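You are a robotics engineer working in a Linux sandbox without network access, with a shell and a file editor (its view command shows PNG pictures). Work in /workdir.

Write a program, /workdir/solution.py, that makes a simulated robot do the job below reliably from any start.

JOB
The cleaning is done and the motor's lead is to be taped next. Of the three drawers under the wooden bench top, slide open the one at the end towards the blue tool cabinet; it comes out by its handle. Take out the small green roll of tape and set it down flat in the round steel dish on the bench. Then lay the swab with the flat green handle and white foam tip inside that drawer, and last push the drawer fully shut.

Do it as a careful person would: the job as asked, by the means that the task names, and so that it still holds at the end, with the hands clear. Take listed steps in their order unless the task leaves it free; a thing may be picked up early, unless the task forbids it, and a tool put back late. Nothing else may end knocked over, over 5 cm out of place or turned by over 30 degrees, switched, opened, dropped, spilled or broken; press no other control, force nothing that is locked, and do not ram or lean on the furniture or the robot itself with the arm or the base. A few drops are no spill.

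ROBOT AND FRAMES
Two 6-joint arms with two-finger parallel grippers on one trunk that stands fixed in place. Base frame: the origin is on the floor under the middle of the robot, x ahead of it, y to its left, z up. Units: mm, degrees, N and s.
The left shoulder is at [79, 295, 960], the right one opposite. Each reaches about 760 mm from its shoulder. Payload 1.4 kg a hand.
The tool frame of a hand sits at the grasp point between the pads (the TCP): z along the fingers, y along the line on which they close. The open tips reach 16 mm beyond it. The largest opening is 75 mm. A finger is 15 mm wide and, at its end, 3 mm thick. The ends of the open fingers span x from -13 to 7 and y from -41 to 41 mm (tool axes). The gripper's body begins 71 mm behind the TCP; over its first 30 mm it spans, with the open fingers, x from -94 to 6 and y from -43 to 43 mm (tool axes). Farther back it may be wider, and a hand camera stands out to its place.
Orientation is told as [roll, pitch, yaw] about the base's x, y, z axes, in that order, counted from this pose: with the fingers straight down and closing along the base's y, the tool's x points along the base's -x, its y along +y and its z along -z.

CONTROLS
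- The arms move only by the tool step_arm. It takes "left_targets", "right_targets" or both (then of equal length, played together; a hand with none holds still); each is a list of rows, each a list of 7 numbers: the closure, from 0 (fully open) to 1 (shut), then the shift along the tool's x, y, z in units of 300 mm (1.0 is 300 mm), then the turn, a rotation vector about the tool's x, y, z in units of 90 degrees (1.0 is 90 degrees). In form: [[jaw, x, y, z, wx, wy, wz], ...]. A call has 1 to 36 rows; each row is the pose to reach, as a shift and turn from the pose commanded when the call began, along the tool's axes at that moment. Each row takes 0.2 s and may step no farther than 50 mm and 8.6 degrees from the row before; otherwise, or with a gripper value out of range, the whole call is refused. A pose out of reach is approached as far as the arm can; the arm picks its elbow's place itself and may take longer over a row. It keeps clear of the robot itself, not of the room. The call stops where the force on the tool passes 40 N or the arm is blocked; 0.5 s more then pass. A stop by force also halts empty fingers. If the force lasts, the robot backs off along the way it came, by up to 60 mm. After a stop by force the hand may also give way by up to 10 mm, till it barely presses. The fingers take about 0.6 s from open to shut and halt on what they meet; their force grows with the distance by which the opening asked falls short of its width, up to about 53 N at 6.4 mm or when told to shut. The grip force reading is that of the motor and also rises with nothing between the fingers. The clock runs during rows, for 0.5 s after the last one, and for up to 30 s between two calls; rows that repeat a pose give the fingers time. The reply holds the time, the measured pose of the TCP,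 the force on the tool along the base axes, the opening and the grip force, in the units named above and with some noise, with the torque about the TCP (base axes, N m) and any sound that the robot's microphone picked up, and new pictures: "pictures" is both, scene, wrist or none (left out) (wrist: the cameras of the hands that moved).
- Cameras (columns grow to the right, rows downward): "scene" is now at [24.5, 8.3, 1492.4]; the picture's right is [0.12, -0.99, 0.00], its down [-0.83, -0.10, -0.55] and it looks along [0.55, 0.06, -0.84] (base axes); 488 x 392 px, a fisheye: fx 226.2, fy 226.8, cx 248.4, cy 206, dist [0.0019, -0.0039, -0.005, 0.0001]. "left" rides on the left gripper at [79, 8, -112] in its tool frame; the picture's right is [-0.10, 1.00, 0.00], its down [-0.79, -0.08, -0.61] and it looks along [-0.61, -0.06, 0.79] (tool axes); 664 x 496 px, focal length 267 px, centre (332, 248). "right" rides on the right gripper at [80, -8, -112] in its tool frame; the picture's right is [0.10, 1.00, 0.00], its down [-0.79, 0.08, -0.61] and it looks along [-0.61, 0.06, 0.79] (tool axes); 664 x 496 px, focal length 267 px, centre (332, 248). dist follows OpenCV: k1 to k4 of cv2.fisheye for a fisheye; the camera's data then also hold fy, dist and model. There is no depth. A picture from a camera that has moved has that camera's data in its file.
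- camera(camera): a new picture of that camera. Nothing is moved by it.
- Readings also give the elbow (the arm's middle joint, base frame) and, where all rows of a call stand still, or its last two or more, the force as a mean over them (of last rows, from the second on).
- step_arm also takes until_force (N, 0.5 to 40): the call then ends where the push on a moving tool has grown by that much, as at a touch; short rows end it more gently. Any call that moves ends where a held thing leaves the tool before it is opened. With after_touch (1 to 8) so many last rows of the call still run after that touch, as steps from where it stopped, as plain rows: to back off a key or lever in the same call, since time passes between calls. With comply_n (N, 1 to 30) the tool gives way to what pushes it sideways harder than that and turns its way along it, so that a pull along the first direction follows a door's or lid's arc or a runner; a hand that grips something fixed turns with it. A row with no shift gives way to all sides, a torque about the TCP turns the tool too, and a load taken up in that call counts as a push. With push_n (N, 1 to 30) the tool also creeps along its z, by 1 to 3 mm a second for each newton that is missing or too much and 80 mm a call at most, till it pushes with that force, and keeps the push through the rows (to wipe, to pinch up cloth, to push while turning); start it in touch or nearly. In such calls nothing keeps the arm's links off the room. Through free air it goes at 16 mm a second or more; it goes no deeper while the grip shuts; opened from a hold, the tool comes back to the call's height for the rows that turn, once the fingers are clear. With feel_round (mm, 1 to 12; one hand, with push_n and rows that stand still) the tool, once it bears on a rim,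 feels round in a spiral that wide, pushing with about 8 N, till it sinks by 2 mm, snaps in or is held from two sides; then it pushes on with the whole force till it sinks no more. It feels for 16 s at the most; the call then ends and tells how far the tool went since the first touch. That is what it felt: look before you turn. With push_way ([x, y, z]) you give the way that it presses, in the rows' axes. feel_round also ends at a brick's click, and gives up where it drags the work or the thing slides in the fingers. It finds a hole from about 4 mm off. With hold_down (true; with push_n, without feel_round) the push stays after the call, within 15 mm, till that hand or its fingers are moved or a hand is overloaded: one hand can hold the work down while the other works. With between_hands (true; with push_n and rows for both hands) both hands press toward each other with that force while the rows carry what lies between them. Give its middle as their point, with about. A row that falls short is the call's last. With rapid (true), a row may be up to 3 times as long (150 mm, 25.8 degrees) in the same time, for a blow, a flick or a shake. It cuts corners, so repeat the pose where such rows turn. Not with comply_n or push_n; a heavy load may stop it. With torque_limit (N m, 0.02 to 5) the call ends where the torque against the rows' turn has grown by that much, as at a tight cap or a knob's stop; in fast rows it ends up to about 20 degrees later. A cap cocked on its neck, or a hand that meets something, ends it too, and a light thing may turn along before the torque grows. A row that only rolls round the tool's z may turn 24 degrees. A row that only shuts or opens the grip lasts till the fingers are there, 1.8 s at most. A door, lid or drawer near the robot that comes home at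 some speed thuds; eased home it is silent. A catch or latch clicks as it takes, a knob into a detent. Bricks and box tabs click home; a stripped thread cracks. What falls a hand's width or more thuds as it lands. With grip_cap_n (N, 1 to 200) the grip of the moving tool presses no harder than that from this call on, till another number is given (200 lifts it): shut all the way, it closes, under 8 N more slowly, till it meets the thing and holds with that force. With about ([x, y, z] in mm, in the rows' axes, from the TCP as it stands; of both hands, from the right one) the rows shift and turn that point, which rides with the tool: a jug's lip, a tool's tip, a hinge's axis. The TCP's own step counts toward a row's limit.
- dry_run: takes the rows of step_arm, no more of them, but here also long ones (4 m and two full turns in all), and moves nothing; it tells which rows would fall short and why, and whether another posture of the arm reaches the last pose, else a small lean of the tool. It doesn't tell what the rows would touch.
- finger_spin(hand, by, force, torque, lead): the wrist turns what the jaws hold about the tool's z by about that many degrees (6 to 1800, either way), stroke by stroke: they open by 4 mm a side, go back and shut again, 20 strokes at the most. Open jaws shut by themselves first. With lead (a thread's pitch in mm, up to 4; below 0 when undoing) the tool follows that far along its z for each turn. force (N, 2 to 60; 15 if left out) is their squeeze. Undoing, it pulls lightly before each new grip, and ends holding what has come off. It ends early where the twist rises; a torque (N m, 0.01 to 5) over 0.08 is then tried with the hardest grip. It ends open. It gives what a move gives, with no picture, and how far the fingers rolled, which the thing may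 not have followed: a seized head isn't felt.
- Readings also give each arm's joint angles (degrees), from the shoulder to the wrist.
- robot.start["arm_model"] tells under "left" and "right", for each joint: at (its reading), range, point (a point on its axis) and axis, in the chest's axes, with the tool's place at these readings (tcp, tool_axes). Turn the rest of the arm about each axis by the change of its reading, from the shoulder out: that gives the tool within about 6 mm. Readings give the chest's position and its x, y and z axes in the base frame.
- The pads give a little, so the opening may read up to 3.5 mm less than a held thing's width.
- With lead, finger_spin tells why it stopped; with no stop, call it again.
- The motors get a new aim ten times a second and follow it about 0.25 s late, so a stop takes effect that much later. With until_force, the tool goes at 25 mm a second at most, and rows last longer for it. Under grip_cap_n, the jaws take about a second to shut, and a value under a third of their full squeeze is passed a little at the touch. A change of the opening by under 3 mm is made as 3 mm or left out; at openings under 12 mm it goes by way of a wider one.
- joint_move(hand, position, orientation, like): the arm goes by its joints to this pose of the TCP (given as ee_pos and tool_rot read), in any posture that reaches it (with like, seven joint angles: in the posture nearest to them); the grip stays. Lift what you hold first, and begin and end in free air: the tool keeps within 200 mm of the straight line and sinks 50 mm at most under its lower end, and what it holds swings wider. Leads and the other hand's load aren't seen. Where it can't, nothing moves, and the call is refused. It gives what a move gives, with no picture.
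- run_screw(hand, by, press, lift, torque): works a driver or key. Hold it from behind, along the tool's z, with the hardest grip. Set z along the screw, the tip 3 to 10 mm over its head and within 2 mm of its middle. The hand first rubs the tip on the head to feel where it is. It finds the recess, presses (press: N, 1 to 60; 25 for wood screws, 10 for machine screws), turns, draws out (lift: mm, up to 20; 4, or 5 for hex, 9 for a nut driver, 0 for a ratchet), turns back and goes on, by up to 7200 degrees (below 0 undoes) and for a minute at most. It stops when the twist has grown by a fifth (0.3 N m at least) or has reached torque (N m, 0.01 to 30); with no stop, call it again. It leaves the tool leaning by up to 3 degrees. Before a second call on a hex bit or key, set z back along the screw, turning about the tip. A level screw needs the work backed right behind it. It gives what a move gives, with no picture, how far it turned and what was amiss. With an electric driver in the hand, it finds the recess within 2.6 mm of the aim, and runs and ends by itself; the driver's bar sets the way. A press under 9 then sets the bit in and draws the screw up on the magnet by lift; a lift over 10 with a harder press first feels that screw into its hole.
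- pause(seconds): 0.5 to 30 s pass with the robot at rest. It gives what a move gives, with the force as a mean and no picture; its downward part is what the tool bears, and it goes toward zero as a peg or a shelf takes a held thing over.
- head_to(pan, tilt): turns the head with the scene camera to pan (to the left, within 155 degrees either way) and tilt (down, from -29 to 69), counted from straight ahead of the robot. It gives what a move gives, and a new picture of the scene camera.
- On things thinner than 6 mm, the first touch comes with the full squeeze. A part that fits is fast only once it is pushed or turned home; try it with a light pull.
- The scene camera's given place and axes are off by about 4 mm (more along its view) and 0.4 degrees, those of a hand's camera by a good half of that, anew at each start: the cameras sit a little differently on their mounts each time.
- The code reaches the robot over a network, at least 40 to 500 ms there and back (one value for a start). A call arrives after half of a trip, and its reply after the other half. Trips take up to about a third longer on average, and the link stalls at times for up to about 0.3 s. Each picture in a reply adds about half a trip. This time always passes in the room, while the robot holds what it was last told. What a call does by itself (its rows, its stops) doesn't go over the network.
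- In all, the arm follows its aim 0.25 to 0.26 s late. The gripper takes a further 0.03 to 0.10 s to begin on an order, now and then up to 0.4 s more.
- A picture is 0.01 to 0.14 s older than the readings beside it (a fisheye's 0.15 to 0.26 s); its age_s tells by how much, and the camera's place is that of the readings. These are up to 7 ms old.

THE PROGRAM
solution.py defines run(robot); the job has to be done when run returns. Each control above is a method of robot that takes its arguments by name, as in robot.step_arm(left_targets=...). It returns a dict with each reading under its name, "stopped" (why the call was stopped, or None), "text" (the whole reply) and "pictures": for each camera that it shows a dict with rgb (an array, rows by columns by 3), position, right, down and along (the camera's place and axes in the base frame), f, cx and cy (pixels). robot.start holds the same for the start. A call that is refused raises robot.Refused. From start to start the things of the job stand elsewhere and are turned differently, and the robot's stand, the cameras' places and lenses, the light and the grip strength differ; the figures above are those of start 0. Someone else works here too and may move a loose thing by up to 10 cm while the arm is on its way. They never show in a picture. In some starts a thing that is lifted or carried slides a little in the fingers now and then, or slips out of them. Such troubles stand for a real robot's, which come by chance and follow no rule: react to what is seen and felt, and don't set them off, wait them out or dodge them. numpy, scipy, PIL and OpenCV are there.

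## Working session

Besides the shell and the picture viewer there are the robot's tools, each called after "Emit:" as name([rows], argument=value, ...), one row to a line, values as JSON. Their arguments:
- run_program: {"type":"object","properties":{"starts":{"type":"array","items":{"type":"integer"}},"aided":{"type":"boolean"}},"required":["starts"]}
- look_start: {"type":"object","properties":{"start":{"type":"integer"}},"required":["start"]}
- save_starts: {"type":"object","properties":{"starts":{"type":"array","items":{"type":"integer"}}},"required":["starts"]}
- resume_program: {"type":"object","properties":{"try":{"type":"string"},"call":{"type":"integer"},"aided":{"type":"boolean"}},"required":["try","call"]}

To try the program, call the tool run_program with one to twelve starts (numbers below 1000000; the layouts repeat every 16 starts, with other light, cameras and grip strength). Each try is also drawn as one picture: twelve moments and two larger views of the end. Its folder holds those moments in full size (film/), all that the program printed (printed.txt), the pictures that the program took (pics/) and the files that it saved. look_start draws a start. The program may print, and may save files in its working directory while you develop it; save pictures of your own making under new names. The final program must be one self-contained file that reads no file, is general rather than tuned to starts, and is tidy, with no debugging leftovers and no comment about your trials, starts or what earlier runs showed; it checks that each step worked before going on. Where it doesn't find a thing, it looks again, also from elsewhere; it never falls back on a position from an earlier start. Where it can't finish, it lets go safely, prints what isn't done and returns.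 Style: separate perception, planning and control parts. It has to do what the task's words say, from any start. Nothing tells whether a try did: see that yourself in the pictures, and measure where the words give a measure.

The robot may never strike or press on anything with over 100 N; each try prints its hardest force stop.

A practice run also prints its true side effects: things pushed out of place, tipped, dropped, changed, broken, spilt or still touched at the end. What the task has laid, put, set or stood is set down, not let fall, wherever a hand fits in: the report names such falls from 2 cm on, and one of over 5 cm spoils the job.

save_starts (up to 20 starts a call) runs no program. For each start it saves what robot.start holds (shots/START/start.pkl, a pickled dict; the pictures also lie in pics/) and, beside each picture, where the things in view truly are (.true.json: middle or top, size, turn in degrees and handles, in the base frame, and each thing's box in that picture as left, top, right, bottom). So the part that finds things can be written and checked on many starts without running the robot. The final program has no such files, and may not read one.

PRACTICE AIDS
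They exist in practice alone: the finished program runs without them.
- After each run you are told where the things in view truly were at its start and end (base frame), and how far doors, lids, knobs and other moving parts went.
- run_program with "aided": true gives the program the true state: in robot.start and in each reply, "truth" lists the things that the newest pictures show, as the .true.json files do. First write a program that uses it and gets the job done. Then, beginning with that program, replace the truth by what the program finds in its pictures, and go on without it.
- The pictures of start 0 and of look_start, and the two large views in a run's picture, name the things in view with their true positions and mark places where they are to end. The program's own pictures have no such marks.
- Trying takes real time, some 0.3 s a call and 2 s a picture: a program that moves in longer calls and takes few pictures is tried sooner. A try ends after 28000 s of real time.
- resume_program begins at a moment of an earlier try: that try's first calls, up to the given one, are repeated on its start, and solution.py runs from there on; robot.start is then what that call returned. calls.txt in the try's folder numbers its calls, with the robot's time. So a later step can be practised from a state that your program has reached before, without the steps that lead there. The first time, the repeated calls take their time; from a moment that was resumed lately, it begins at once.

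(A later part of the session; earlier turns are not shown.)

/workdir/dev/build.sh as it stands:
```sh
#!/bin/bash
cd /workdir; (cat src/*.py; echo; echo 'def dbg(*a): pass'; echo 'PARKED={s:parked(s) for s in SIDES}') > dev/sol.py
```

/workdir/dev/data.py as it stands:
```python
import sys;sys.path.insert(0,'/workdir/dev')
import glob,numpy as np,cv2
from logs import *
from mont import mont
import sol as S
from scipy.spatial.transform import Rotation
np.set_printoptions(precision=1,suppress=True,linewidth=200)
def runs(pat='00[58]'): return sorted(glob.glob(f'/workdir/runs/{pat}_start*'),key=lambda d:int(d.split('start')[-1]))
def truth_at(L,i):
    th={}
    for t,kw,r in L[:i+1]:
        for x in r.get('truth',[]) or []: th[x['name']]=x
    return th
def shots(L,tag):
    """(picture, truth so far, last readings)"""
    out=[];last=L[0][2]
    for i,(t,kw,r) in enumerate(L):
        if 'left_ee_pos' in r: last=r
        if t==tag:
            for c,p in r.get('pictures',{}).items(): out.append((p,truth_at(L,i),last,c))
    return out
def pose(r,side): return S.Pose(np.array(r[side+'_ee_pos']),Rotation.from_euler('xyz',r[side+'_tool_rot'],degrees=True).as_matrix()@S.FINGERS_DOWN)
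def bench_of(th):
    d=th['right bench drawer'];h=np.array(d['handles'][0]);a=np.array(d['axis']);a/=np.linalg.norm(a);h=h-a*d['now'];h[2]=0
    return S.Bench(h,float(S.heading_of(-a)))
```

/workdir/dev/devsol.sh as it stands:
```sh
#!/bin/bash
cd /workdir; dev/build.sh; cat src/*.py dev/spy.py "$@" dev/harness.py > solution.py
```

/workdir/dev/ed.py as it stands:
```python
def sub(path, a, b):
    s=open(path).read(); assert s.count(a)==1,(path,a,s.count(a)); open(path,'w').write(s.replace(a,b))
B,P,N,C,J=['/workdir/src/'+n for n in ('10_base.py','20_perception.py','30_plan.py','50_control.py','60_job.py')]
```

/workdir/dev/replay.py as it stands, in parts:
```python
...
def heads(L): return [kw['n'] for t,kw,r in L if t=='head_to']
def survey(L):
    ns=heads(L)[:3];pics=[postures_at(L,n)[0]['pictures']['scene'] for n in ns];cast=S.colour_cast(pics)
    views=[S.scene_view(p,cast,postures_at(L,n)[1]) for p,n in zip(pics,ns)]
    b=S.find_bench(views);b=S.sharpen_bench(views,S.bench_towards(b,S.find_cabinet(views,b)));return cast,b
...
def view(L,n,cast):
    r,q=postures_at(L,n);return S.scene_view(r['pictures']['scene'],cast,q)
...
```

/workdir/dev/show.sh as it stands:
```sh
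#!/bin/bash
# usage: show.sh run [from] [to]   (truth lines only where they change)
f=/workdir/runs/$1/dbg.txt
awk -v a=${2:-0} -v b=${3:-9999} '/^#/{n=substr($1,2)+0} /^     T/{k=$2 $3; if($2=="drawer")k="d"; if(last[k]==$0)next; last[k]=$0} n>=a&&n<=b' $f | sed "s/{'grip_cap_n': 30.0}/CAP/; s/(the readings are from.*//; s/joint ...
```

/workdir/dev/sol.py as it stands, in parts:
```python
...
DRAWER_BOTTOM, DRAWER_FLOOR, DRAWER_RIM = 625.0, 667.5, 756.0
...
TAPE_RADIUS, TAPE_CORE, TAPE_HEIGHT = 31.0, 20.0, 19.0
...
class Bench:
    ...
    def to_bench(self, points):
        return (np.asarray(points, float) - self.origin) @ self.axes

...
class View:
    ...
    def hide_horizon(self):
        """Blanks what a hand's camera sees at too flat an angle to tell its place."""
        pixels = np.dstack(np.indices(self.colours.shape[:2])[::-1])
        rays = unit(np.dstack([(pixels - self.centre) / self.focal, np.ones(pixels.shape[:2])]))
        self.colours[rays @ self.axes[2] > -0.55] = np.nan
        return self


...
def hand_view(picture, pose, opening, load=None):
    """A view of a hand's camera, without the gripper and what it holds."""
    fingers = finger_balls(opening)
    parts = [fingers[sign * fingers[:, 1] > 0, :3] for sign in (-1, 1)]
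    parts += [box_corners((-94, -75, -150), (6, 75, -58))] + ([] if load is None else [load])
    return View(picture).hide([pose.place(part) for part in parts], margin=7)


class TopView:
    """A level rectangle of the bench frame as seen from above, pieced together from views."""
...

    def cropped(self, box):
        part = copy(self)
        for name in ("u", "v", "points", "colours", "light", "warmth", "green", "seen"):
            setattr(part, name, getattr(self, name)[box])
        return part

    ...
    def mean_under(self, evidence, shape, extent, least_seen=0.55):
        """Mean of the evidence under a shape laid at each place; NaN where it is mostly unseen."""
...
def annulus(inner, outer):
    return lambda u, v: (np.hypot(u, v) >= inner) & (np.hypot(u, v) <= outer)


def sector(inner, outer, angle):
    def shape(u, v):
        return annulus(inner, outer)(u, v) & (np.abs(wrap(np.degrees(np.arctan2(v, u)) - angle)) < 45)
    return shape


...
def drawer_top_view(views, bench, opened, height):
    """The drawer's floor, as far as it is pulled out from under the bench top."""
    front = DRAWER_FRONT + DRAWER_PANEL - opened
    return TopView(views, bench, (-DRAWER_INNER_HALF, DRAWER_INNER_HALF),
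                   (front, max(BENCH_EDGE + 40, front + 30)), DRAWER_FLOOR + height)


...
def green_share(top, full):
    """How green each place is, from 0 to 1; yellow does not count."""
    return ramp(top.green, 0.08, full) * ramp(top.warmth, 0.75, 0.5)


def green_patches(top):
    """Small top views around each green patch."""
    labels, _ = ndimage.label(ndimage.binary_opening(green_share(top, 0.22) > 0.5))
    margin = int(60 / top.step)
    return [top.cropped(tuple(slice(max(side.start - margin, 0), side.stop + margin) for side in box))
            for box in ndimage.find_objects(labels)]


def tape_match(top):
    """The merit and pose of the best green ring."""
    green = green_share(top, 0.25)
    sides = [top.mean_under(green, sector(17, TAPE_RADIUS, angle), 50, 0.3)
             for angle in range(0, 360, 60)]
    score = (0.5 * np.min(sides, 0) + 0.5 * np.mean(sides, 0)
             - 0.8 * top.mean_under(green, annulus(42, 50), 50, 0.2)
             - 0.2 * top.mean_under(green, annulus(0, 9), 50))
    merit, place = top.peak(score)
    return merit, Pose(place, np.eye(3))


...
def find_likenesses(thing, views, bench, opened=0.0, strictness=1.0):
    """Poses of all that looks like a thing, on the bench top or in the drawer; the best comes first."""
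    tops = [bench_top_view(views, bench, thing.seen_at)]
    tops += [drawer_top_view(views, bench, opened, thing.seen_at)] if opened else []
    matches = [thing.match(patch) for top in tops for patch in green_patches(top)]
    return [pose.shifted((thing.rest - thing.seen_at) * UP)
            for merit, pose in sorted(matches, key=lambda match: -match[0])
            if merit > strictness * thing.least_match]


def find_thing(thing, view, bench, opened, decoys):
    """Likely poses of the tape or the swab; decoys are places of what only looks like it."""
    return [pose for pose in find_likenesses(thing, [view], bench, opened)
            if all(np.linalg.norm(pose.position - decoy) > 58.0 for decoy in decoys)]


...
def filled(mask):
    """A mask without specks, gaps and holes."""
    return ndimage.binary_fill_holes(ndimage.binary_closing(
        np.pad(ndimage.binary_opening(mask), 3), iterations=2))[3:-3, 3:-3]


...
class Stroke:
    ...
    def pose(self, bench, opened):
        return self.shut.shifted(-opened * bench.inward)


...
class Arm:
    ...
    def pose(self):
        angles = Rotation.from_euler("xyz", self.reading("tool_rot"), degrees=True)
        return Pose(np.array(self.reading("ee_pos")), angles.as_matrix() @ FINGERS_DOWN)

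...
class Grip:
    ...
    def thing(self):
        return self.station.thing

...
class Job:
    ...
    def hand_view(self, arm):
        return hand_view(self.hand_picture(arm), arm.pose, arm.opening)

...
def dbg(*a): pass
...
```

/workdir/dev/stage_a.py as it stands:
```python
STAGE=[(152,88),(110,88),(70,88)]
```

```bash
cd /workdir; cat > dev/t53.py <<'E'
from replay import *
import sys
tiles=[]
for st,n0,op in ((35,61,298.8),(36,None,289.3),(39,None,287.5)):
    L=log(f'/workdir/runs/035_start{st}');cast,b=survey(L)
    hs=heads(L)[4:8]
    cams=[kw['n'] for t,kw,r in L if t=='camera' and kw['n']>hs[0]][:1]
    vs=[view(L,n,cast) for n in hs[:2]]
    for n in cams:
        i=[k for k,(t,kw,r) in enumerate(L) if kw.get('n')==n][0]
        pic=list(L[i][2]['pictures'].items())[0]; last=[r for t,kw,r in L[:i+1] if 'left_ee_pos' in r][-1]
        vs.append(S.hand_view(pic[1],pose(last,pic[0]),last[pic[0]+'_opening']).hide_horizon())
    for v in vs:
        top=S.drawer_top_view([v],b,op,15.)
        ms=[S.tape_match(p) for p in S.green_patches(top)]
        print(st,[(round(float(m),2),b.to_bench(p.position)+[0,op,0]) for m,p in ms],b.to_bench(v.position))
        big=S.TopView([v],b,(-230,230),(20-op,60),682.5,1.0)
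        c=np.nan_to_num(big.colours);l,w,g=np.moveaxis(c,-1,0)
        rgb=np.exp(np.dstack([l-g/3-w/2,l+2*g/3,l-g/3+w/2]))-8
        im=np.clip(rgb,0,255).astype(np.uint8)[::-1].copy()
        tiles.append(cv2.resize(im,(460,330)))
cv2.imwrite('/workdir/v.png',np.vstack([np.hstack(tiles[i:i+3]) for i in (0,3,6)]))
E
cd dev; OMP_NUM_THREADS=1 python3 t53.py
```

```text
35 [(0.38, array([152.8,  88. , 682.5])), (0.03, array([162.4, 295.8, 682.5]))] [-402.6 -402.8 1493.5]
35 [(0.39, array([143.6,  89.6, 682.5]))] [-444.5 -388.1 1493. ]
35 [(0.23, array([161.6,  69.8, 682.5]))] [-189.8 -164.   990.9]
36 [(0.37, array([157. , 100.7, 682.5]))] [-347.9 -485.2 1494.5]
36 [(0.37, array([157.9,  93.1, 682.5]))] [-391.  -477.3 1494.5]
36 [(0.4, array([168.4,  84.7, 682.5]))] [-173.1 -195.8  989.2]
39 [(0.29, array([ 82.1,  96.1, 682.5]))] [-441.8 -490.4 1494.5]
39 [(0.35, array([ 76.6,  97. , 682.5]))] [-483.7 -477.2 1494.5]
39 [(0.4, array([ 71. ,  78.1, 682.5]))] [ -39.4 -336.1  990.8]
```

View /workdir/v.png

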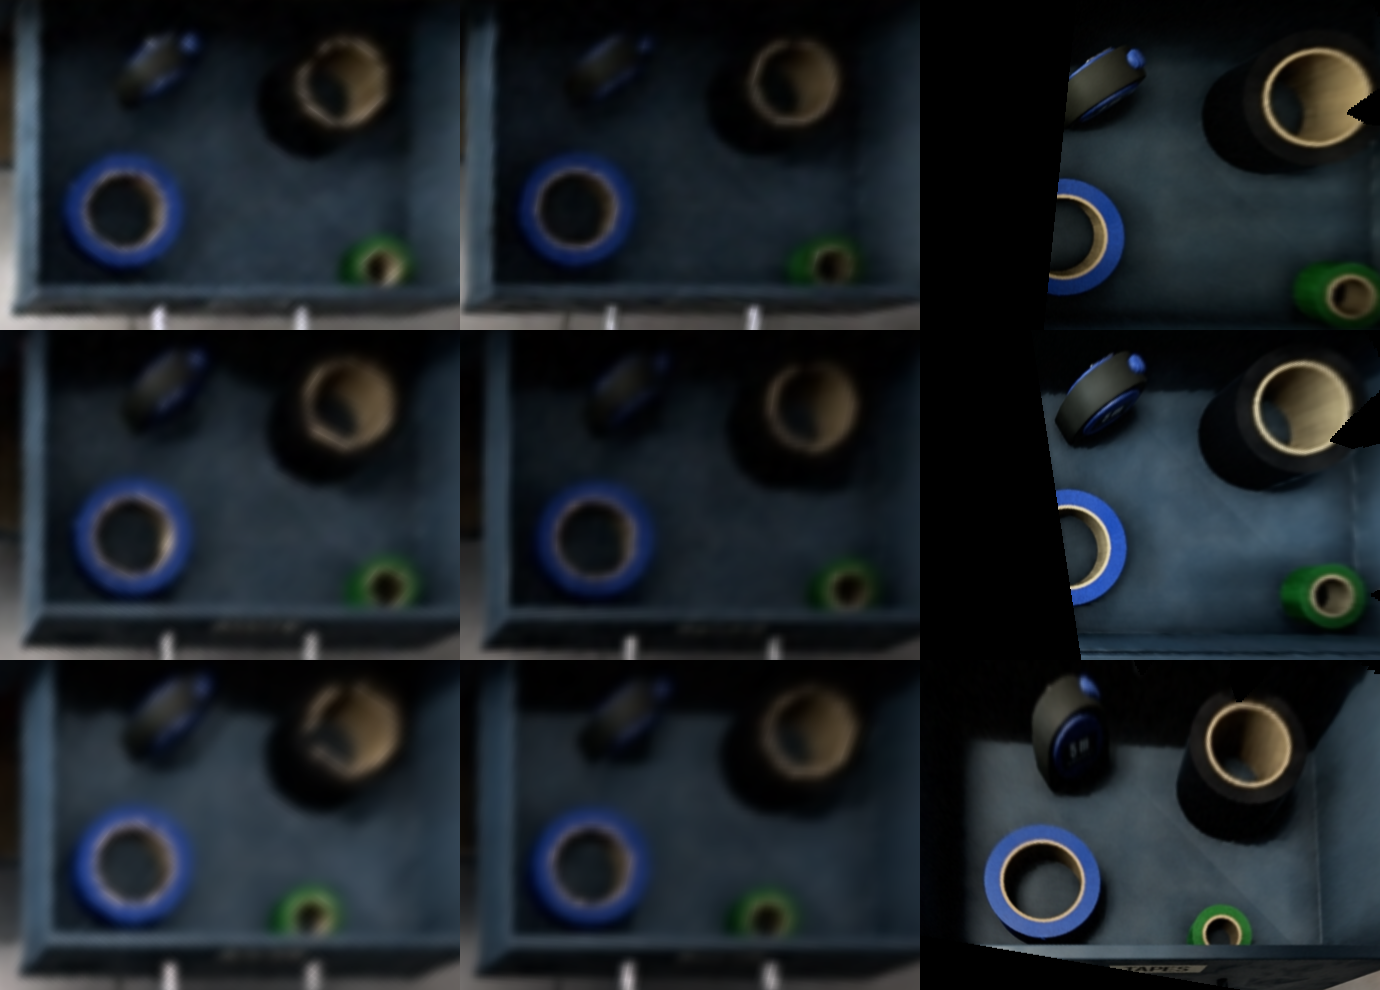

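```bash
cd /workdir; cat > dev/e5.py <<'E'
from ed import *
sub(P,'''    def cropped(self, box):''','''    def walled(self, eye, rim):
        """Blanks what walls of this height, before it and at its sides, hide from an eye."""
        places = self.bench.to_bench(self.points)
        rise = self.bench.to_bench(eye) - places
        u, v, _ = np.moveaxis(places + rise * (rim - places[..., 2:]) / rise[..., 2:], -1, 0)
        self.seen &= (u >= self.u.min()) & (u <= self.u.max()) & (v >= self.v.min())
        self.colours[~self.seen] = np.nan
        return self

    def cropped(self, box):''')
sub(P,'''    """The merit and pose of the best green ring."""
    green = green_share(top, 0.25)
    sides = [top.mean_under(green, sector(17, TAPE_RADIUS, angle), 50, 0.3)
             for angle in range(0, 360, 60)]
    score = (0.5 * np.min(sides, 0) + 0.5 * np.mean(sides, 0)
             - 0.8 * top.mean_under(green, annulus(42, 50), 50, 0.2)
             - 0.2 * top.mean_under(green, annulus(0, 9), 50))
''','''    """The merit and pose of the best green ring, half of which may be hidden."""
    green = green_share(top, 0.25)
    sides = np.ma.masked_invalid([top.mean_under(green, sector(17, TAPE_RADIUS, angle), 50, 0.3)
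                                  for angle in range(0, 360, 60)])
    ring = np.where(sides.count(0) >= 3, (sides.min(0) + sides.mean(0)).filled(0) / 2, np.nan)
    score = (ring - 0.8 * top.mean_under(green, annulus(42, 50), 50, 0.2)
             - 0.2 * top.mean_under(green, annulus(0, 9), 50, 0.2))
''')
sub(P,'''    tops += [drawer_top_view(views, bench, opened, thing.seen_at)] if opened else []
''','''    if opened:
        tops += [drawer_top_view([view], bench, opened, thing.seen_at).walled(view.position, DRAWER_RIM)
                 for view in views]
''')
E
cd dev; python3 e5.py; ./build.sh; sed -i 's/top=S.drawer_top_view(\[v\],b,op,15.)/top=S.drawer_top_view([v],b,op,15.).walled(v.position,S.DRAWER_RIM)/' t53.py;  OMP_NUM_THREADS=1 python3 t53.py; grep -h "T tape" ../runs/035_start3[569]/dbg.txt | uniq -c | sort -k1 -n | tail -3
```

```text
35 [(0.81, array([152.4,  83.5, 682.5])), (0.04, array([182.2, 335.3, 682.5]))] [-402.6 -402.8 1493.5]
35 [(0.67, array([144.1,  82.3, 682.5]))] [-444.5 -388.1 1493. ]
35 [(0.72, array([180.2,  60.7, 682.5]))] [-189.8 -164.   990.9]
36 [(0.72, array([155.2,  92.4, 682.5]))] [-347.9 -485.2 1494.5]
36 [(0.82, array([156.8,  90.4, 682.5]))] [-391.  -477.3 1494.5]
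36 [(0.49, array([176.1,  84. , 682.5]))] [-173.1 -195.8  989.2]
39 [(0.79, array([ 81.3,  89.5, 682.5]))] [-441.8 -490.4 1494.5]
39 [(0.79, array([ 76.1,  89.2, 682.5]))] [-483.7 -477.2 1494.5]
39 [(0.63, array([ 71.1,  81. , 682.5]))] [ -39.4 -336.1  990.8]
```

```bash
cd /workdir; ls runs/*/log.pkl | sed 's/_start.*//' | uniq -c; cp -r /tmp/src_v21 /tmp/old21; (cat /tmp/src_v21/*.py; echo; echo 'def dbg(*a): pass') > dev/sol_old.py
cat > dev/t54.py <<'E'
from replay import *
import sol_old as O,sys,re
for d in sorted(glob.glob(f'/workdir/runs/{sys.argv[1]}_start*')):
    try: L=log(d)
    except Exception: continue
    cast,b=survey(L)
    ns=heads(L)
    vs=[view(L,n,cast) for n in ns[:3]]
    dn=S.find_likenesses(S.TAPE,vs,b,strictness=0.6);do=O.find_likenesses(O.TAPE,vs,b,strictness=0.6)
    print(d[-12:],'decoys',[b.to_bench(p.position)[:2].round() .tolist() for p in do],[b.to_bench(p.position)[:2].round().tolist() for p in dn])
    txt=open(d+'/dbg.txt').read()
    for m in re.finditer(r'#(\d+) head_to[^\n]*\n(?:     T[^\n]*\n)*OPENED ([\d.]+)',txt):
        n,op=int(m[1]),float(m[2]);v=view(L,n,cast)
        for nm in ('TAPE','SWAB'):
            a=S.find_thing(getattr(S,nm),v,b,op,[p.position for p in dn] if nm=='TAPE' else [])
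            o=O.find_thing(getattr(O,nm),v,b,op,[p.position for p in do] if nm=='TAPE' else [])
            if len(a)!=len(o) or any(np.linalg.norm(x.position-y.position)>3 for x,y in zip(a,o)):
                print('   ',n,nm,[b.to_bench(p.position).round().tolist() for p in o],[b.to_bench(p.position).round().tolist() for p in a])
E
cd dev; (OMP_NUM_THREADS=1 timeout 550 python3 t54.py '03[0-4]' > a.txt 2>&1 &  OMP_NUM_THREADS=1 timeout 550 python3 t54.py '02[5-9]' > b.txt 2>&1; wait); cat a.txt b.txt
```

```text
      1 runs/003
      1 runs/004
      4 runs/005
      1 runs/006
      1 runs/007
     12 runs/008
      2 runs/010
      8 runs/012
      8 runs/013
      8 runs/014
     10 runs/016
     10 runs/017
     12 runs/018
     12 runs/019
      1 runs/020
      1 runs/021
     12 runs/022
     12 runs/024
      2 runs/026
     10 runs/027
     12 runs/031
     12 runs/032
      6 runs/034
      8 runs/035
026_start209 decoys [[-709.0, 377.0]] [[-709.0, 377.0]]
026_start215 decoys [[-684.0, 384.0]] [[-684.0, 384.0]]
027_start129 decoys [[-714.0, 374.0]] [[-714.0, 374.0]]
027_start143 decoys [[-709.0, 381.0]] [[-709.0, 381.0]]
/027_start18 decoys [[-688.0, 372.0]] [[-688.0, 372.0]]
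    66 TAPE [[-33.0, 115.0, 810.0]] [[-33.0, 115.0, 810.0], [-35.0, 113.0, 810.0]]
027_start209 decoys [[-713.0, 378.0]] [[-713.0, 378.0]]
027_start215 decoys [[-684.0, 384.0]] [[-684.0, 384.0]]
027_start216 decoys [[-728.0, 390.0]] [[-728.0, 390.0]]
027_start220 decoys [[-701.0, 379.0]] [[-701.0, 379.0]]
027_start221 decoys [[-713.0, 386.0]] [[-713.0, 386.0]]
027_start222 decoys [[-708.0, 379.0]] [[-708.0, 379.0]]
    25 TAPE [[119.0, -191.0, 677.0]] [[120.0, -195.0, 677.0]]
s/027_start3 decoys [[-710.0, 391.0]] [[-710.0, 391.0]]
```

```bash
cd /workdir; cat dev/force_askew.py; dev/devsol.sh dev/stage_a.py dev/stage.py; cd dev; (OMP_NUM_THREADS=1 nohup python3 -u t54.py '03[1-4]' > a.txt 2>&1 &) ; ./show.sh 035_start45 36 50
```

```text
_ts=taking_stations
def taking_stations(world,thing,pose):
    st=_ts(world,thing,pose)
    if not thing.is_round and len(world.mishaps)<3:
        askew=np.abs(wrap(st.headings-heading_of(pose.axes[:,0]),180.0))
        st.cost[:,askew<(55 if int(abs(pose.position[0]))%3 else 45)]+=300
        st.cost[:,:,TILTS<40]+=40
    return st
#36 t=96.5 l n=2 p=[327.5 146.9 705.2] F=[-4.6 1.9 2.9] o=40.2 g=0.0   
#37 t=97.8 l n=2 p=[320.2 150.4 696.9] F=[-2.8 0.0 3.8] o=40.2 g=0.1   
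#38 t=98.9 l n=2 p=[329.6 146.3 691.0] F=[2.9 1.3 -0.8] o=40.2 g=0.0   
#39 t=100.0 l n=2 p=[322.7 149.9 684.6] F=[0.8 -0.5 2.8] o=40.2 g=0.0   
#40 t=101.2 l n=2 p=[325.6 145.9 684.3] F=[-0.4 2.3 6.4] o=40.0 g=0.0   
     T drawer 298.6
     T tape [303.0 150.0 677.0] -137.0 0
#41 t=102.4 l n=2 p=[326.3 145.1 683.4] F=[0.6 2.0 14.8] o=40.0 g=0.0   
     T drawer 296.7
     T tape [304.0 148.0 677.0] -137.0 0
OFFSET -1.23 [  1.8 -28.    6. ]
#42 t=103.7 l n=3 p=[326.5 144.7 684.8] F=[0.6 1.2 -1.3] o=40.2 g=0.1   
#43 t=105.9 l n=3 p=[326.0 144.6 684.9] F=[-0.8 0.3 0.4] o=16.8 g=29.6 CAP  
     T tape [306.0 151.0 678.0] -142.0 0
#44 t=108.0 l n=7 p=[318.8 149.7 719.0] F=[-1.1 2.0 -0.9] o=16.8 g=29.5   
     T tape [299.0 156.0 711.0] -143.0 2
#45 t=109.9 l n=5 p=[327.7 149.3 757.1] F=[0.2 -0.6 -3.3] o=16.8 g=29.5   
     T tape [306.0 154.0 749.0] -143.0 2
#46 t=112.2 l n=9 p=[269.7 115.0 790.7] F=[0.0 0.2 -0.2] o=0.0 g=14.3  stopped in row 6 (left hand): the held thing left the tool; the commanded pose is now the measured one ['stopped in row 6 (left h
     T tape [243.0 111.0 699.0] -146.0 90
SETBACK the left arm was stopped on its way
#47 joint_move
     T tape [240.0 109.0 699.0] -146.0 90
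#48 t=119.5 l n=27 p=[196.9 531.4 1000.1] F=[1.0 0.0 0.0] o=20.0 g=0.1   
#49 t=123.9 l n=18 p=[-120.7 517.9 1003.7] F=[1.6 -0.9 -2.4] o=20.0 g=0.0   
#50 head_to {'pan': 8.59131534141499 'tilt': 55.0} 
OPENED 292.73
```

Emit:
run_program(starts=[35,36,39,45,42,44], aided=true)

```text
start 35: the program ran to its end; ended at 608 s after 222 calls; force stops 0; side effects: none; picture: runs/036_start35/film.png
truly, at the start (base frame, mm): right bench drawer middle [715.0, 147.0, 691.0], slid to 0.0 (shut 0.0, open 330.0); steel parts dish middle [651.0, 396.0, 813.0], turned -54.0 degrees; foam swab middle [430.0, 235.0, 806.0], turned 114.0 degrees; middle bench drawer middle [417.0, 445.0, 691.0], slid to 0.0 (shut 0.0, open 330.0)
truly, at the end (base frame, mm): right bench drawer middle [715.0, 147.0, 691.0], slid to -0.0 (shut 0.0, open 330.0); insulating tape middle [652.0, 398.0, 813.0], turned -75.0 degrees; steel parts dish middle [652.0, 397.0, 813.0], turned -55.0 degrees; foam swab middle [740.0, 91.0, 674.0], turned 134.0 degrees; left bench drawer middle [119.0, 743.0, 691.0], slid to 0.0 (shut 0.0, open 330.0)
truly, parts that move: right bench drawer slides from 0 (shut) to 330 (open) mm: 0 at the start, 0 to 307.5 on the way, -0 at the end; middle bench drawer slides from 0 (shut) to 330 (open) mm: 0 at the start, 0 to 0 on the way, 0 at the end; left bench drawer slides from 0 (shut) to 330 (open) mm: 0 at the start, 0 to 0 on the way, 0 at the end; motor pulley turns from 0 (shut) to 360 (open) degrees: -0 at the start, -0 to -0 on the way, -0 at the end; volts dial turns from 0 (shut) to 240 (open) degrees: 0 at the start, 0 to 0 on the way, 0 at the end
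staging at 152 88
setback #71: the fingers came down beside the tape
setback #160: the swab is not where it was
Done: the tape is in the dish, and the swab is in the shut drawer.

start 36: the program ran to its end; ended at 471 s after 173 calls; force stops 0; side effects: none; picture: runs/036_start36/film.png
truly, at the start (base frame, mm): right bench drawer middle [750.0, 254.0, 691.0], slid to 0.0 (shut 0.0, open 330.0); steel parts dish middle [744.0, 482.0, 813.0], turned -162.0 degrees; foam swab middle [708.0, 209.0, 806.0], turned 34.0 degrees
truly, at the end (base frame, mm): right bench drawer middle [750.0, 254.0, 691.0], slid to -0.0 (shut 0.0, open 330.0); insulating tape middle [748.0, 480.0, 813.0], turned -14.0 degrees; steel parts dish middle [745.0, 482.0, 813.0], turned -162.0 degrees
truly, parts that move: right bench drawer slides from 0 (shut) to 330 (open) mm: 0 at the start, 0 to 292.7 on the way, -0 at the end; middle bench drawer slides from 0 (shut) to 330 (open) mm: 0 at the start, 0 to 0 on the way, 0 at the end; motor pulley turns from 0 (shut) to 360 (open) degrees: -0 at the start, -0 to -0 on the way, -0 at the end; left bench drawer slides from 0 (shut) to 330 (open) mm: 0 at the start, 0 to 0 on the way, 0 at the end
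staging at 152 88
Done: the tape is in the dish, and the swab is in the shut drawer.

start 39: the program ran to its end; ended at 568 s after 236 calls; force stops 0; side effects: none; picture: runs/036_start39/film.png
truly, at the start (base frame, mm): right bench drawer middle [821.0, 183.0, 691.0], slid to 0.0 (shut 0.0, open 330.0); steel parts dish middle [693.0, 356.0, 813.0], turned 142.0 degrees; foam swab middle [574.0, 417.0, 806.0], turned -123.0 degrees; middle bench drawer middle [523.0, 481.0, 691.0], slid to 0.0 (shut 0.0, open 330.0)
truly, at the end (base frame, mm): right bench drawer middle [821.0, 183.0, 691.0], slid to -0.0 (shut 0.0, open 330.0); insulating tape middle [696.0, 357.0, 813.0], turned -53.0 degrees; steel parts dish middle [698.0, 358.0, 813.0], turned 142.0 degrees
truly, parts that move: right bench drawer slides from 0 (shut) to 330 (open) mm: 0 at the start, 0 to 329.9 on the way, -0 at the end; middle bench drawer slides from 0 (shut) to 330 (open) mm: 0 at the start, 0 to 0 on the way, 0 at the end; motor pulley turns from 0 (shut) to 360 (open) degrees: -0 at the start, -0 to -0 on the way, -0 at the end; left bench drawer slides from 0 (shut) to 330 (open) mm: 0 at the start, 0 to 0 on the way, 0 at the end; tester power switch turns from -12 (shut) to 12 (open) degrees: -12 at the start, -12 to -12 on the way, -12 at the end; volts dial turns from 0 (shut) to 240 (open) degrees: 0 at the start, 0 to 0 on the way, 0 at the end
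staging at 70 88
Done: the tape is in the dish, and the swab is in the shut drawer.

start 45: the program ran to its end; ended at 429 s after 169 calls; force stops 0; side effects: none; picture: runs/036_start45/film.png
truly, at the start (base frame, mm): right bench drawer middle [607.0, -43.0, 691.0], slid to 0.0 (shut 0.0, open 330.0); steel parts dish middle [630.0, -128.0, 813.0], turned 69.0 degrees; foam swab middle [451.0, -119.0, 806.0], turned -101.0 degrees; felt oiler middle [541.0, -276.0, 807.0], turned -132.0 degrees; new belt clip middle [675.0, -414.0, 810.0], turned -135.0 degrees
truly, at the end (base frame, mm): right bench drawer middle [607.0, -43.0, 691.0], slid to 0.0 (shut 0.0, open 330.0); insulating tape middle [627.0, -136.0, 813.0], turned 87.0 degrees; steel parts dish middle [630.0, -129.0, 813.0], turned 69.0 degrees
truly, parts that move: right bench drawer slides from 0 (shut) to 330 (open) mm: 0 at the start, 0 to 302.9 on the way, 0 at the end; middle bench drawer slides from 0 (shut) to 330 (open) mm: 0 at the start, 0 to 0 on the way, 0 at the end
staging at 152 88
Done: the tape is in the dish, and the swab is in the shut drawer.

start 42: the program ran to its end; ended at 469 s after 182 calls; force stops 0; side effects: none; picture: runs/036_start42/film.png
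truly, at the start (base frame, mm): right bench drawer middle [750.0, 254.0, 691.0], slid to 0.0 (shut 0.0, open 330.0); steel parts dish middle [713.0, 496.0, 813.0], turned 20.0 degrees; foam swab middle [611.0, 389.0, 806.0], turned -66.0 degrees; middle bench drawer middle [452.0, 551.0, 691.0], slid to 0.0 (shut 0.0, open 330.0)
truly, at the end (base frame, mm): right bench drawer middle [750.0, 254.0, 691.0], slid to -0.0 (shut 0.0, open 330.0); insulating tape middle [714.0, 498.0, 813.0], turned -150.0 degrees; steel parts dish middle [713.0, 496.0, 813.0], turned 20.0 degrees
truly, parts that move: right bench drawer slides from 0 (shut) to 330 (open) mm: 0 at the start, 0 to 296.9 on the way, -0 at the end; middle bench drawer slides from 0 (shut) to 330 (open) mm: 0 at the start, 0 to 0 on the way, 0 at the end; motor pulley turns from 0 (shut) to 360 (open) degrees: -0 at the start, -0 to -0 on the way, -0 at the end; left bench drawer slides from 0 (shut) to 330 (open) mm: 0 at the start, 0 to 0 on the way, 0 at the end
staging at 152 88
Done: the tape is in the dish, and the swab is in the shut drawer.

start 44: the program ran to its end; ended at 404 s after 167 calls; force stops 0; side effects: none; picture: runs/036_start44/film.png
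truly, at the start (base frame, mm): right bench drawer middle [678.0, -43.0, 691.0], slid to 0.0 (shut 0.0, open 330.0); steel parts dish middle [680.0, -141.0, 813.0], turned 133.0 degrees; foam swab middle [528.0, -110.0, 806.0], turned -138.0 degrees; felt oiler middle [612.0, -276.0, 807.0], turned -132.0 degrees
truly, at the end (base frame, mm): right bench drawer middle [678.0, -43.0, 691.0], slid to -0.0 (shut 0.0, open 330.0); insulating tape middle [680.0, -140.0, 813.0], turned 16.0 degrees; steel parts dish middle [680.0, -141.0, 813.0], turned 133.0 degrees
truly, parts that move: right bench drawer slides from 0 (shut) to 330 (open) mm: 0 at the start, 0 to 301.1 on the way, -0 at the end; middle bench drawer slides from 0 (shut) to 330 (open) mm: 0 at the start, 0 to 0 on the way, 0 at the end; spray bottle trigger turns from 0 (shut) to 20 (open) degrees: -0 at the start, -0 to -0 on the way, -0 at the end
staging at 152 88
Done: the tape is in the dish, and the swab is in the shut drawer.
```

```bash
cd /workdir; cp -r src /tmp/src_v22; cat dev/a.txt | grep -v decoys; grep -c decoys dev/a.txt; grep decoys dev/a.txt | awk '{print NF}' | sort | uniq -c;  dev/show.sh 036_start35 58 74;  dev/show.sh 036_start35 148 175
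```

```text
30
     30 6
#58 t=156.3 r n=32 p=[-121.7 -520.2 1004.0] F=[0.8 1.3 -0.1] o=26.4 g=0.0   
#59 head_to {'pan': 8.818443551542785 'tilt': 55.0} 
OPENED 304.64
LOCATED tape [ 545.8 -242.6  677. ] 0.0 [651.  396.4 800. ]
TAKE 0.0/75.0 right t-15.0 h90 [ 545.8 -242.2  686.2] hov[  0.   0. 110.] peek34 goal=False q=[ 16.4  79.7  47.   57.7 -14.4 -73. ]
#60 t=174.5 r n=22 p=[333.8 -219.5 1000.9] F=[-2.0 -0.7 -1.4] o=75.0 g=0.0   
#61 t=178.1 r n=13 p=[553.8 -237.8 812.0] F=[4.2 2.6 0.0] o=75.0 g=0.1   
#62 pause t=180.2 [-122.2 517.6 1002.6] [-0.4 0.9 1.4] [553.5 -237.8 811.6] [-3.8 -0.9 0.8]
#63 camera {'camera': 'right'} 
   fit tape_outline 0.69 0.89 [ 0.1  0.  -0.   0.1 -0.8  0.6  0.   0.   0. ]
SEEN tape [ 546.6 -252.6  679.1] -0.0 [ 0.3  0.1 -0. ]
#64 t=182.9 r n=2 p=[544.4 -254.0 793.6] F=[-4.2 -0.5 1.0] o=75.0 g=0.0   
#65 t=184.8 r n=5 p=[542.3 -251.9 721.3] F=[-0.9 0.3 0.4] o=75.0 g=0.0   
#66 t=185.9 r n=1 p=[547.1 -253.5 723.7] F=[-9.8 -2.8 1.8] o=75.0 g=0.1   
#67 pause t=187.9 [-122.1 517.6 1002.6] [-0.3 -0.3 1.0] [547.3 -253.5 723.8] [-5.9 -2.8 1.6]
#68 camera {'camera': 'right'} 
   fit tape_outline 0.62 0.81 [ 1.9  0.4 -0.1 -0.4 -0.3 -0.5  0.   0.   0. ]
SEEN tape [ 543.8 -255.3  673.4] -0.0 [ 4.2  1.  -0.2]
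#69 t=190.6 r n=3 p=[542.2 -255.6 714.3] F=[8.3 3.1 -3.4] o=75.0 g=0.1   
#70 t=191.9 r n=2 p=[542.8 -255.3 712.9] F=[-10.0 -1.4 3.3] o=74.8 g=0.0   
#71 t=193.2 r n=2 p=[543.8 -253.6 711.7] F=[-12.7 -0.9 6.5] o=74.6 g=0.0   
     T drawer 307.0
     T tape [544.0 -250.0 677.0] 137.0 0
OFFSET 29.12 [-8.3 -0.3 37.5]
SETBACK the fingers came down beside the tape
#72 t=194.7 r n=3 p=[541.7 -255.7 713.0] F=[6.7 3.0 -2.5] o=75.0 g=0.2   
#73 t=196.8 r n=6 p=[547.2 -258.1 799.1] F=[-2.1 -0.3 -1.5] o=75.0 g=0.1   
#74 t=204.5 r n=22 p=[263.2 -584.8 1055.2] F=[0.9 -0.7 -0.4] o=75.0 g=0.0   
#148 camera {'camera': 'left'} 
   fit dish_outline 0.83 0.99 [-0.  -0.2 -0.2  0.1 -0.2 -0.2  0.   0.   0. ]
   fit tape_outline 0.65 0.85 [ 0.2 -0.2  0.1  0.2  0.1  0.   0.3 -0.1 -0. ]
   LYING [ 2.7  2.2 13. ] 3.01
#149 t=384.0 l n=28 p=[-119.4 518.5 1003.0] F=[3.1 -2.1 -1.6] o=73.0 g=0.2   
#150 head_to {'pan': 8.818443551542785 'tilt': 55.0} 
OPENED 304.64
LOCATED swab [430.2 240.6 806. ] 115.15 [651.  396.9 800. ]
TAKE 0.0/44.0 left t35.0 h-65 [427.5 246.3 816.6] hov[-6.  12.7 70. ] peek27 goal=False q=[  0.   22.7 118.9  21.9 -31.3  60.2]
#151 t=400.2 l n=21 p=[350.0 483.0 926.3] F=[-1.5 -3.9 1.1] o=44.0 g=0.0   
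#152 t=403.1 l n=10 p=[421.2 280.6 900.1] F=[-2.1 -0.1 1.1] o=44.0 g=0.0   
#153 pause t=405.2 [421.1 280.6 900.1] [0.1 0.8 2.6] [-124.0 -519.5 1004.8] [0.7 0.9 0.0]
#154 camera {'camera': 'left'} 
   fit swab_outline 0.79 0.97 [ 0.5 -1.3 -0.2 -0.  -0.3  0.5  0.   0.  -0.1]
SEEN swab [427.9 235.7 809.9] 114.87 [ 1.7 -4.6 -0.8]
#155 t=408.8 l n=4 p=[418.5 253.5 892.0] F=[4.1 2.1 0.2] o=44.0 g=0.2   
#156 t=410.7 l n=5 p=[423.0 240.9 845.4] F=[-4.1 0.4 1.0] o=44.0 g=0.0   
     T swab [409.0 322.0 806.0] 113.0 1
#157 t=412.2 l n=2 p=[428.1 241.1 848.6] F=[-3.8 0.4 0.0] o=44.0 g=0.0   
#158 t=413.5 l n=2 p=[425.7 241.7 847.5] F=[3.4 0.5 -1.8] o=44.0 g=0.0   
#159 pause t=415.6 [425.6 241.7 847.5] [2.8 -0.4 -1.4] [-124.0 -519.5 1004.7] [1.1 -0.1 -0.8]
#160 camera {'camera': 'left'} 
   fit swab_outline 0.09 0.2 [ 0.5  0.1 -0.3 -0.4  0.4 -0.2  0.   0.  -0.3]
   fit swab_outline 0.1 0.21 [ 0.2  0.1 -0.3 -0.2  0.  -0.1 -0.1 -0.3 -0.3]
SETBACK the swab is not where it was
#161 t=420.4 l n=4 p=[421.3 256.2 895.0] F=[-2.9 -1.5 -2.7] o=44.0 g=0.1   
#162 t=425.6 l n=21 p=[37.5 605.9 968.3] F=[0.1 4.3 -0.4] o=44.0 g=0.1   
#163 t=428.4 l n=10 p=[-122.4 519.1 999.6] F=[0.1 0.9 -0.6] o=44.0 g=0.2   
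#164 head_to {'pan': 8.818443551542785 'tilt': 55.0} 
OPENED 304.64
LOCATED swab [410.2 326.9 806. ] 110.15 [651.1 396.7 800. ]
TAKE 0.0/44.0 left t35.0 h-70 [408.  332.8 816.6] hov[-4.8 13.2 70. ] peek27 goal=False q=[ 15.1  24.7 114.9  36.8 -34.8  83.9]
#165 t=445.4 l n=21 p=[294.0 531.0 926.8] F=[-0.6 -0.8 3.3] o=44.0 g=0.1   
#166 t=448.3 l n=10 p=[402.5 369.3 898.3] F=[0.5 0.6 2.5] o=44.0 g=0.1   
#167 pause t=450.3 [402.3 369.4 898.4] [-0.8 0.6 0.9] [-123.8 -519.3 1004.4] [0.4 0.9 -0.7]
#168 camera {'camera': 'left'} 
   fit swab_outline 0.82 1.0 [ 0.7 -0.6  0.1 -0.3 -0.   1.   0.   0.   0.5]
SEEN swab [407.  327.  806.8] 112.8 [ 2.3 -2.1  0.3]
#169 t=454.2 l n=5 p=[399.5 344.3 888.4] F=[3.6 2.1 0.1] o=44.0 g=0.0   
#170 t=456.0 l n=4 p=[405.1 332.9 842.5] F=[-2.7 0.7 2.9] o=44.0 g=0.1   
#171 pause t=458.0 [405.0 332.8 842.5] [-0.8 0.8 1.9] [-123.9 -519.3 1004.4] [0.6 1.0 -0.3]
#172 camera {'camera': 'left'} 
   fit swab_outline 0.82 1.0 [ 0.1 -0.3 -0.   0.  -0.3  0.2  0.   0.   0. ]
SEEN swab [407.1 325.1 807.4] 112.93 [ 2.6 -2.8  0.2]
#173 t=460.8 l n=2 p=[404.7 330.3 834.6] F=[-0.6 0.5 2.1] o=44.0 g=0.0   
#174 t=461.8 l n=1 p=[403.5 329.1 825.7] F=[0.1 0.7 1.4] o=44.0 g=0.0   
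#175 t=462.9 l n=1 p=[403.8 330.7 819.2] F=[-3.5 -1.3 4.5] o=44.0 g=0.2   
```

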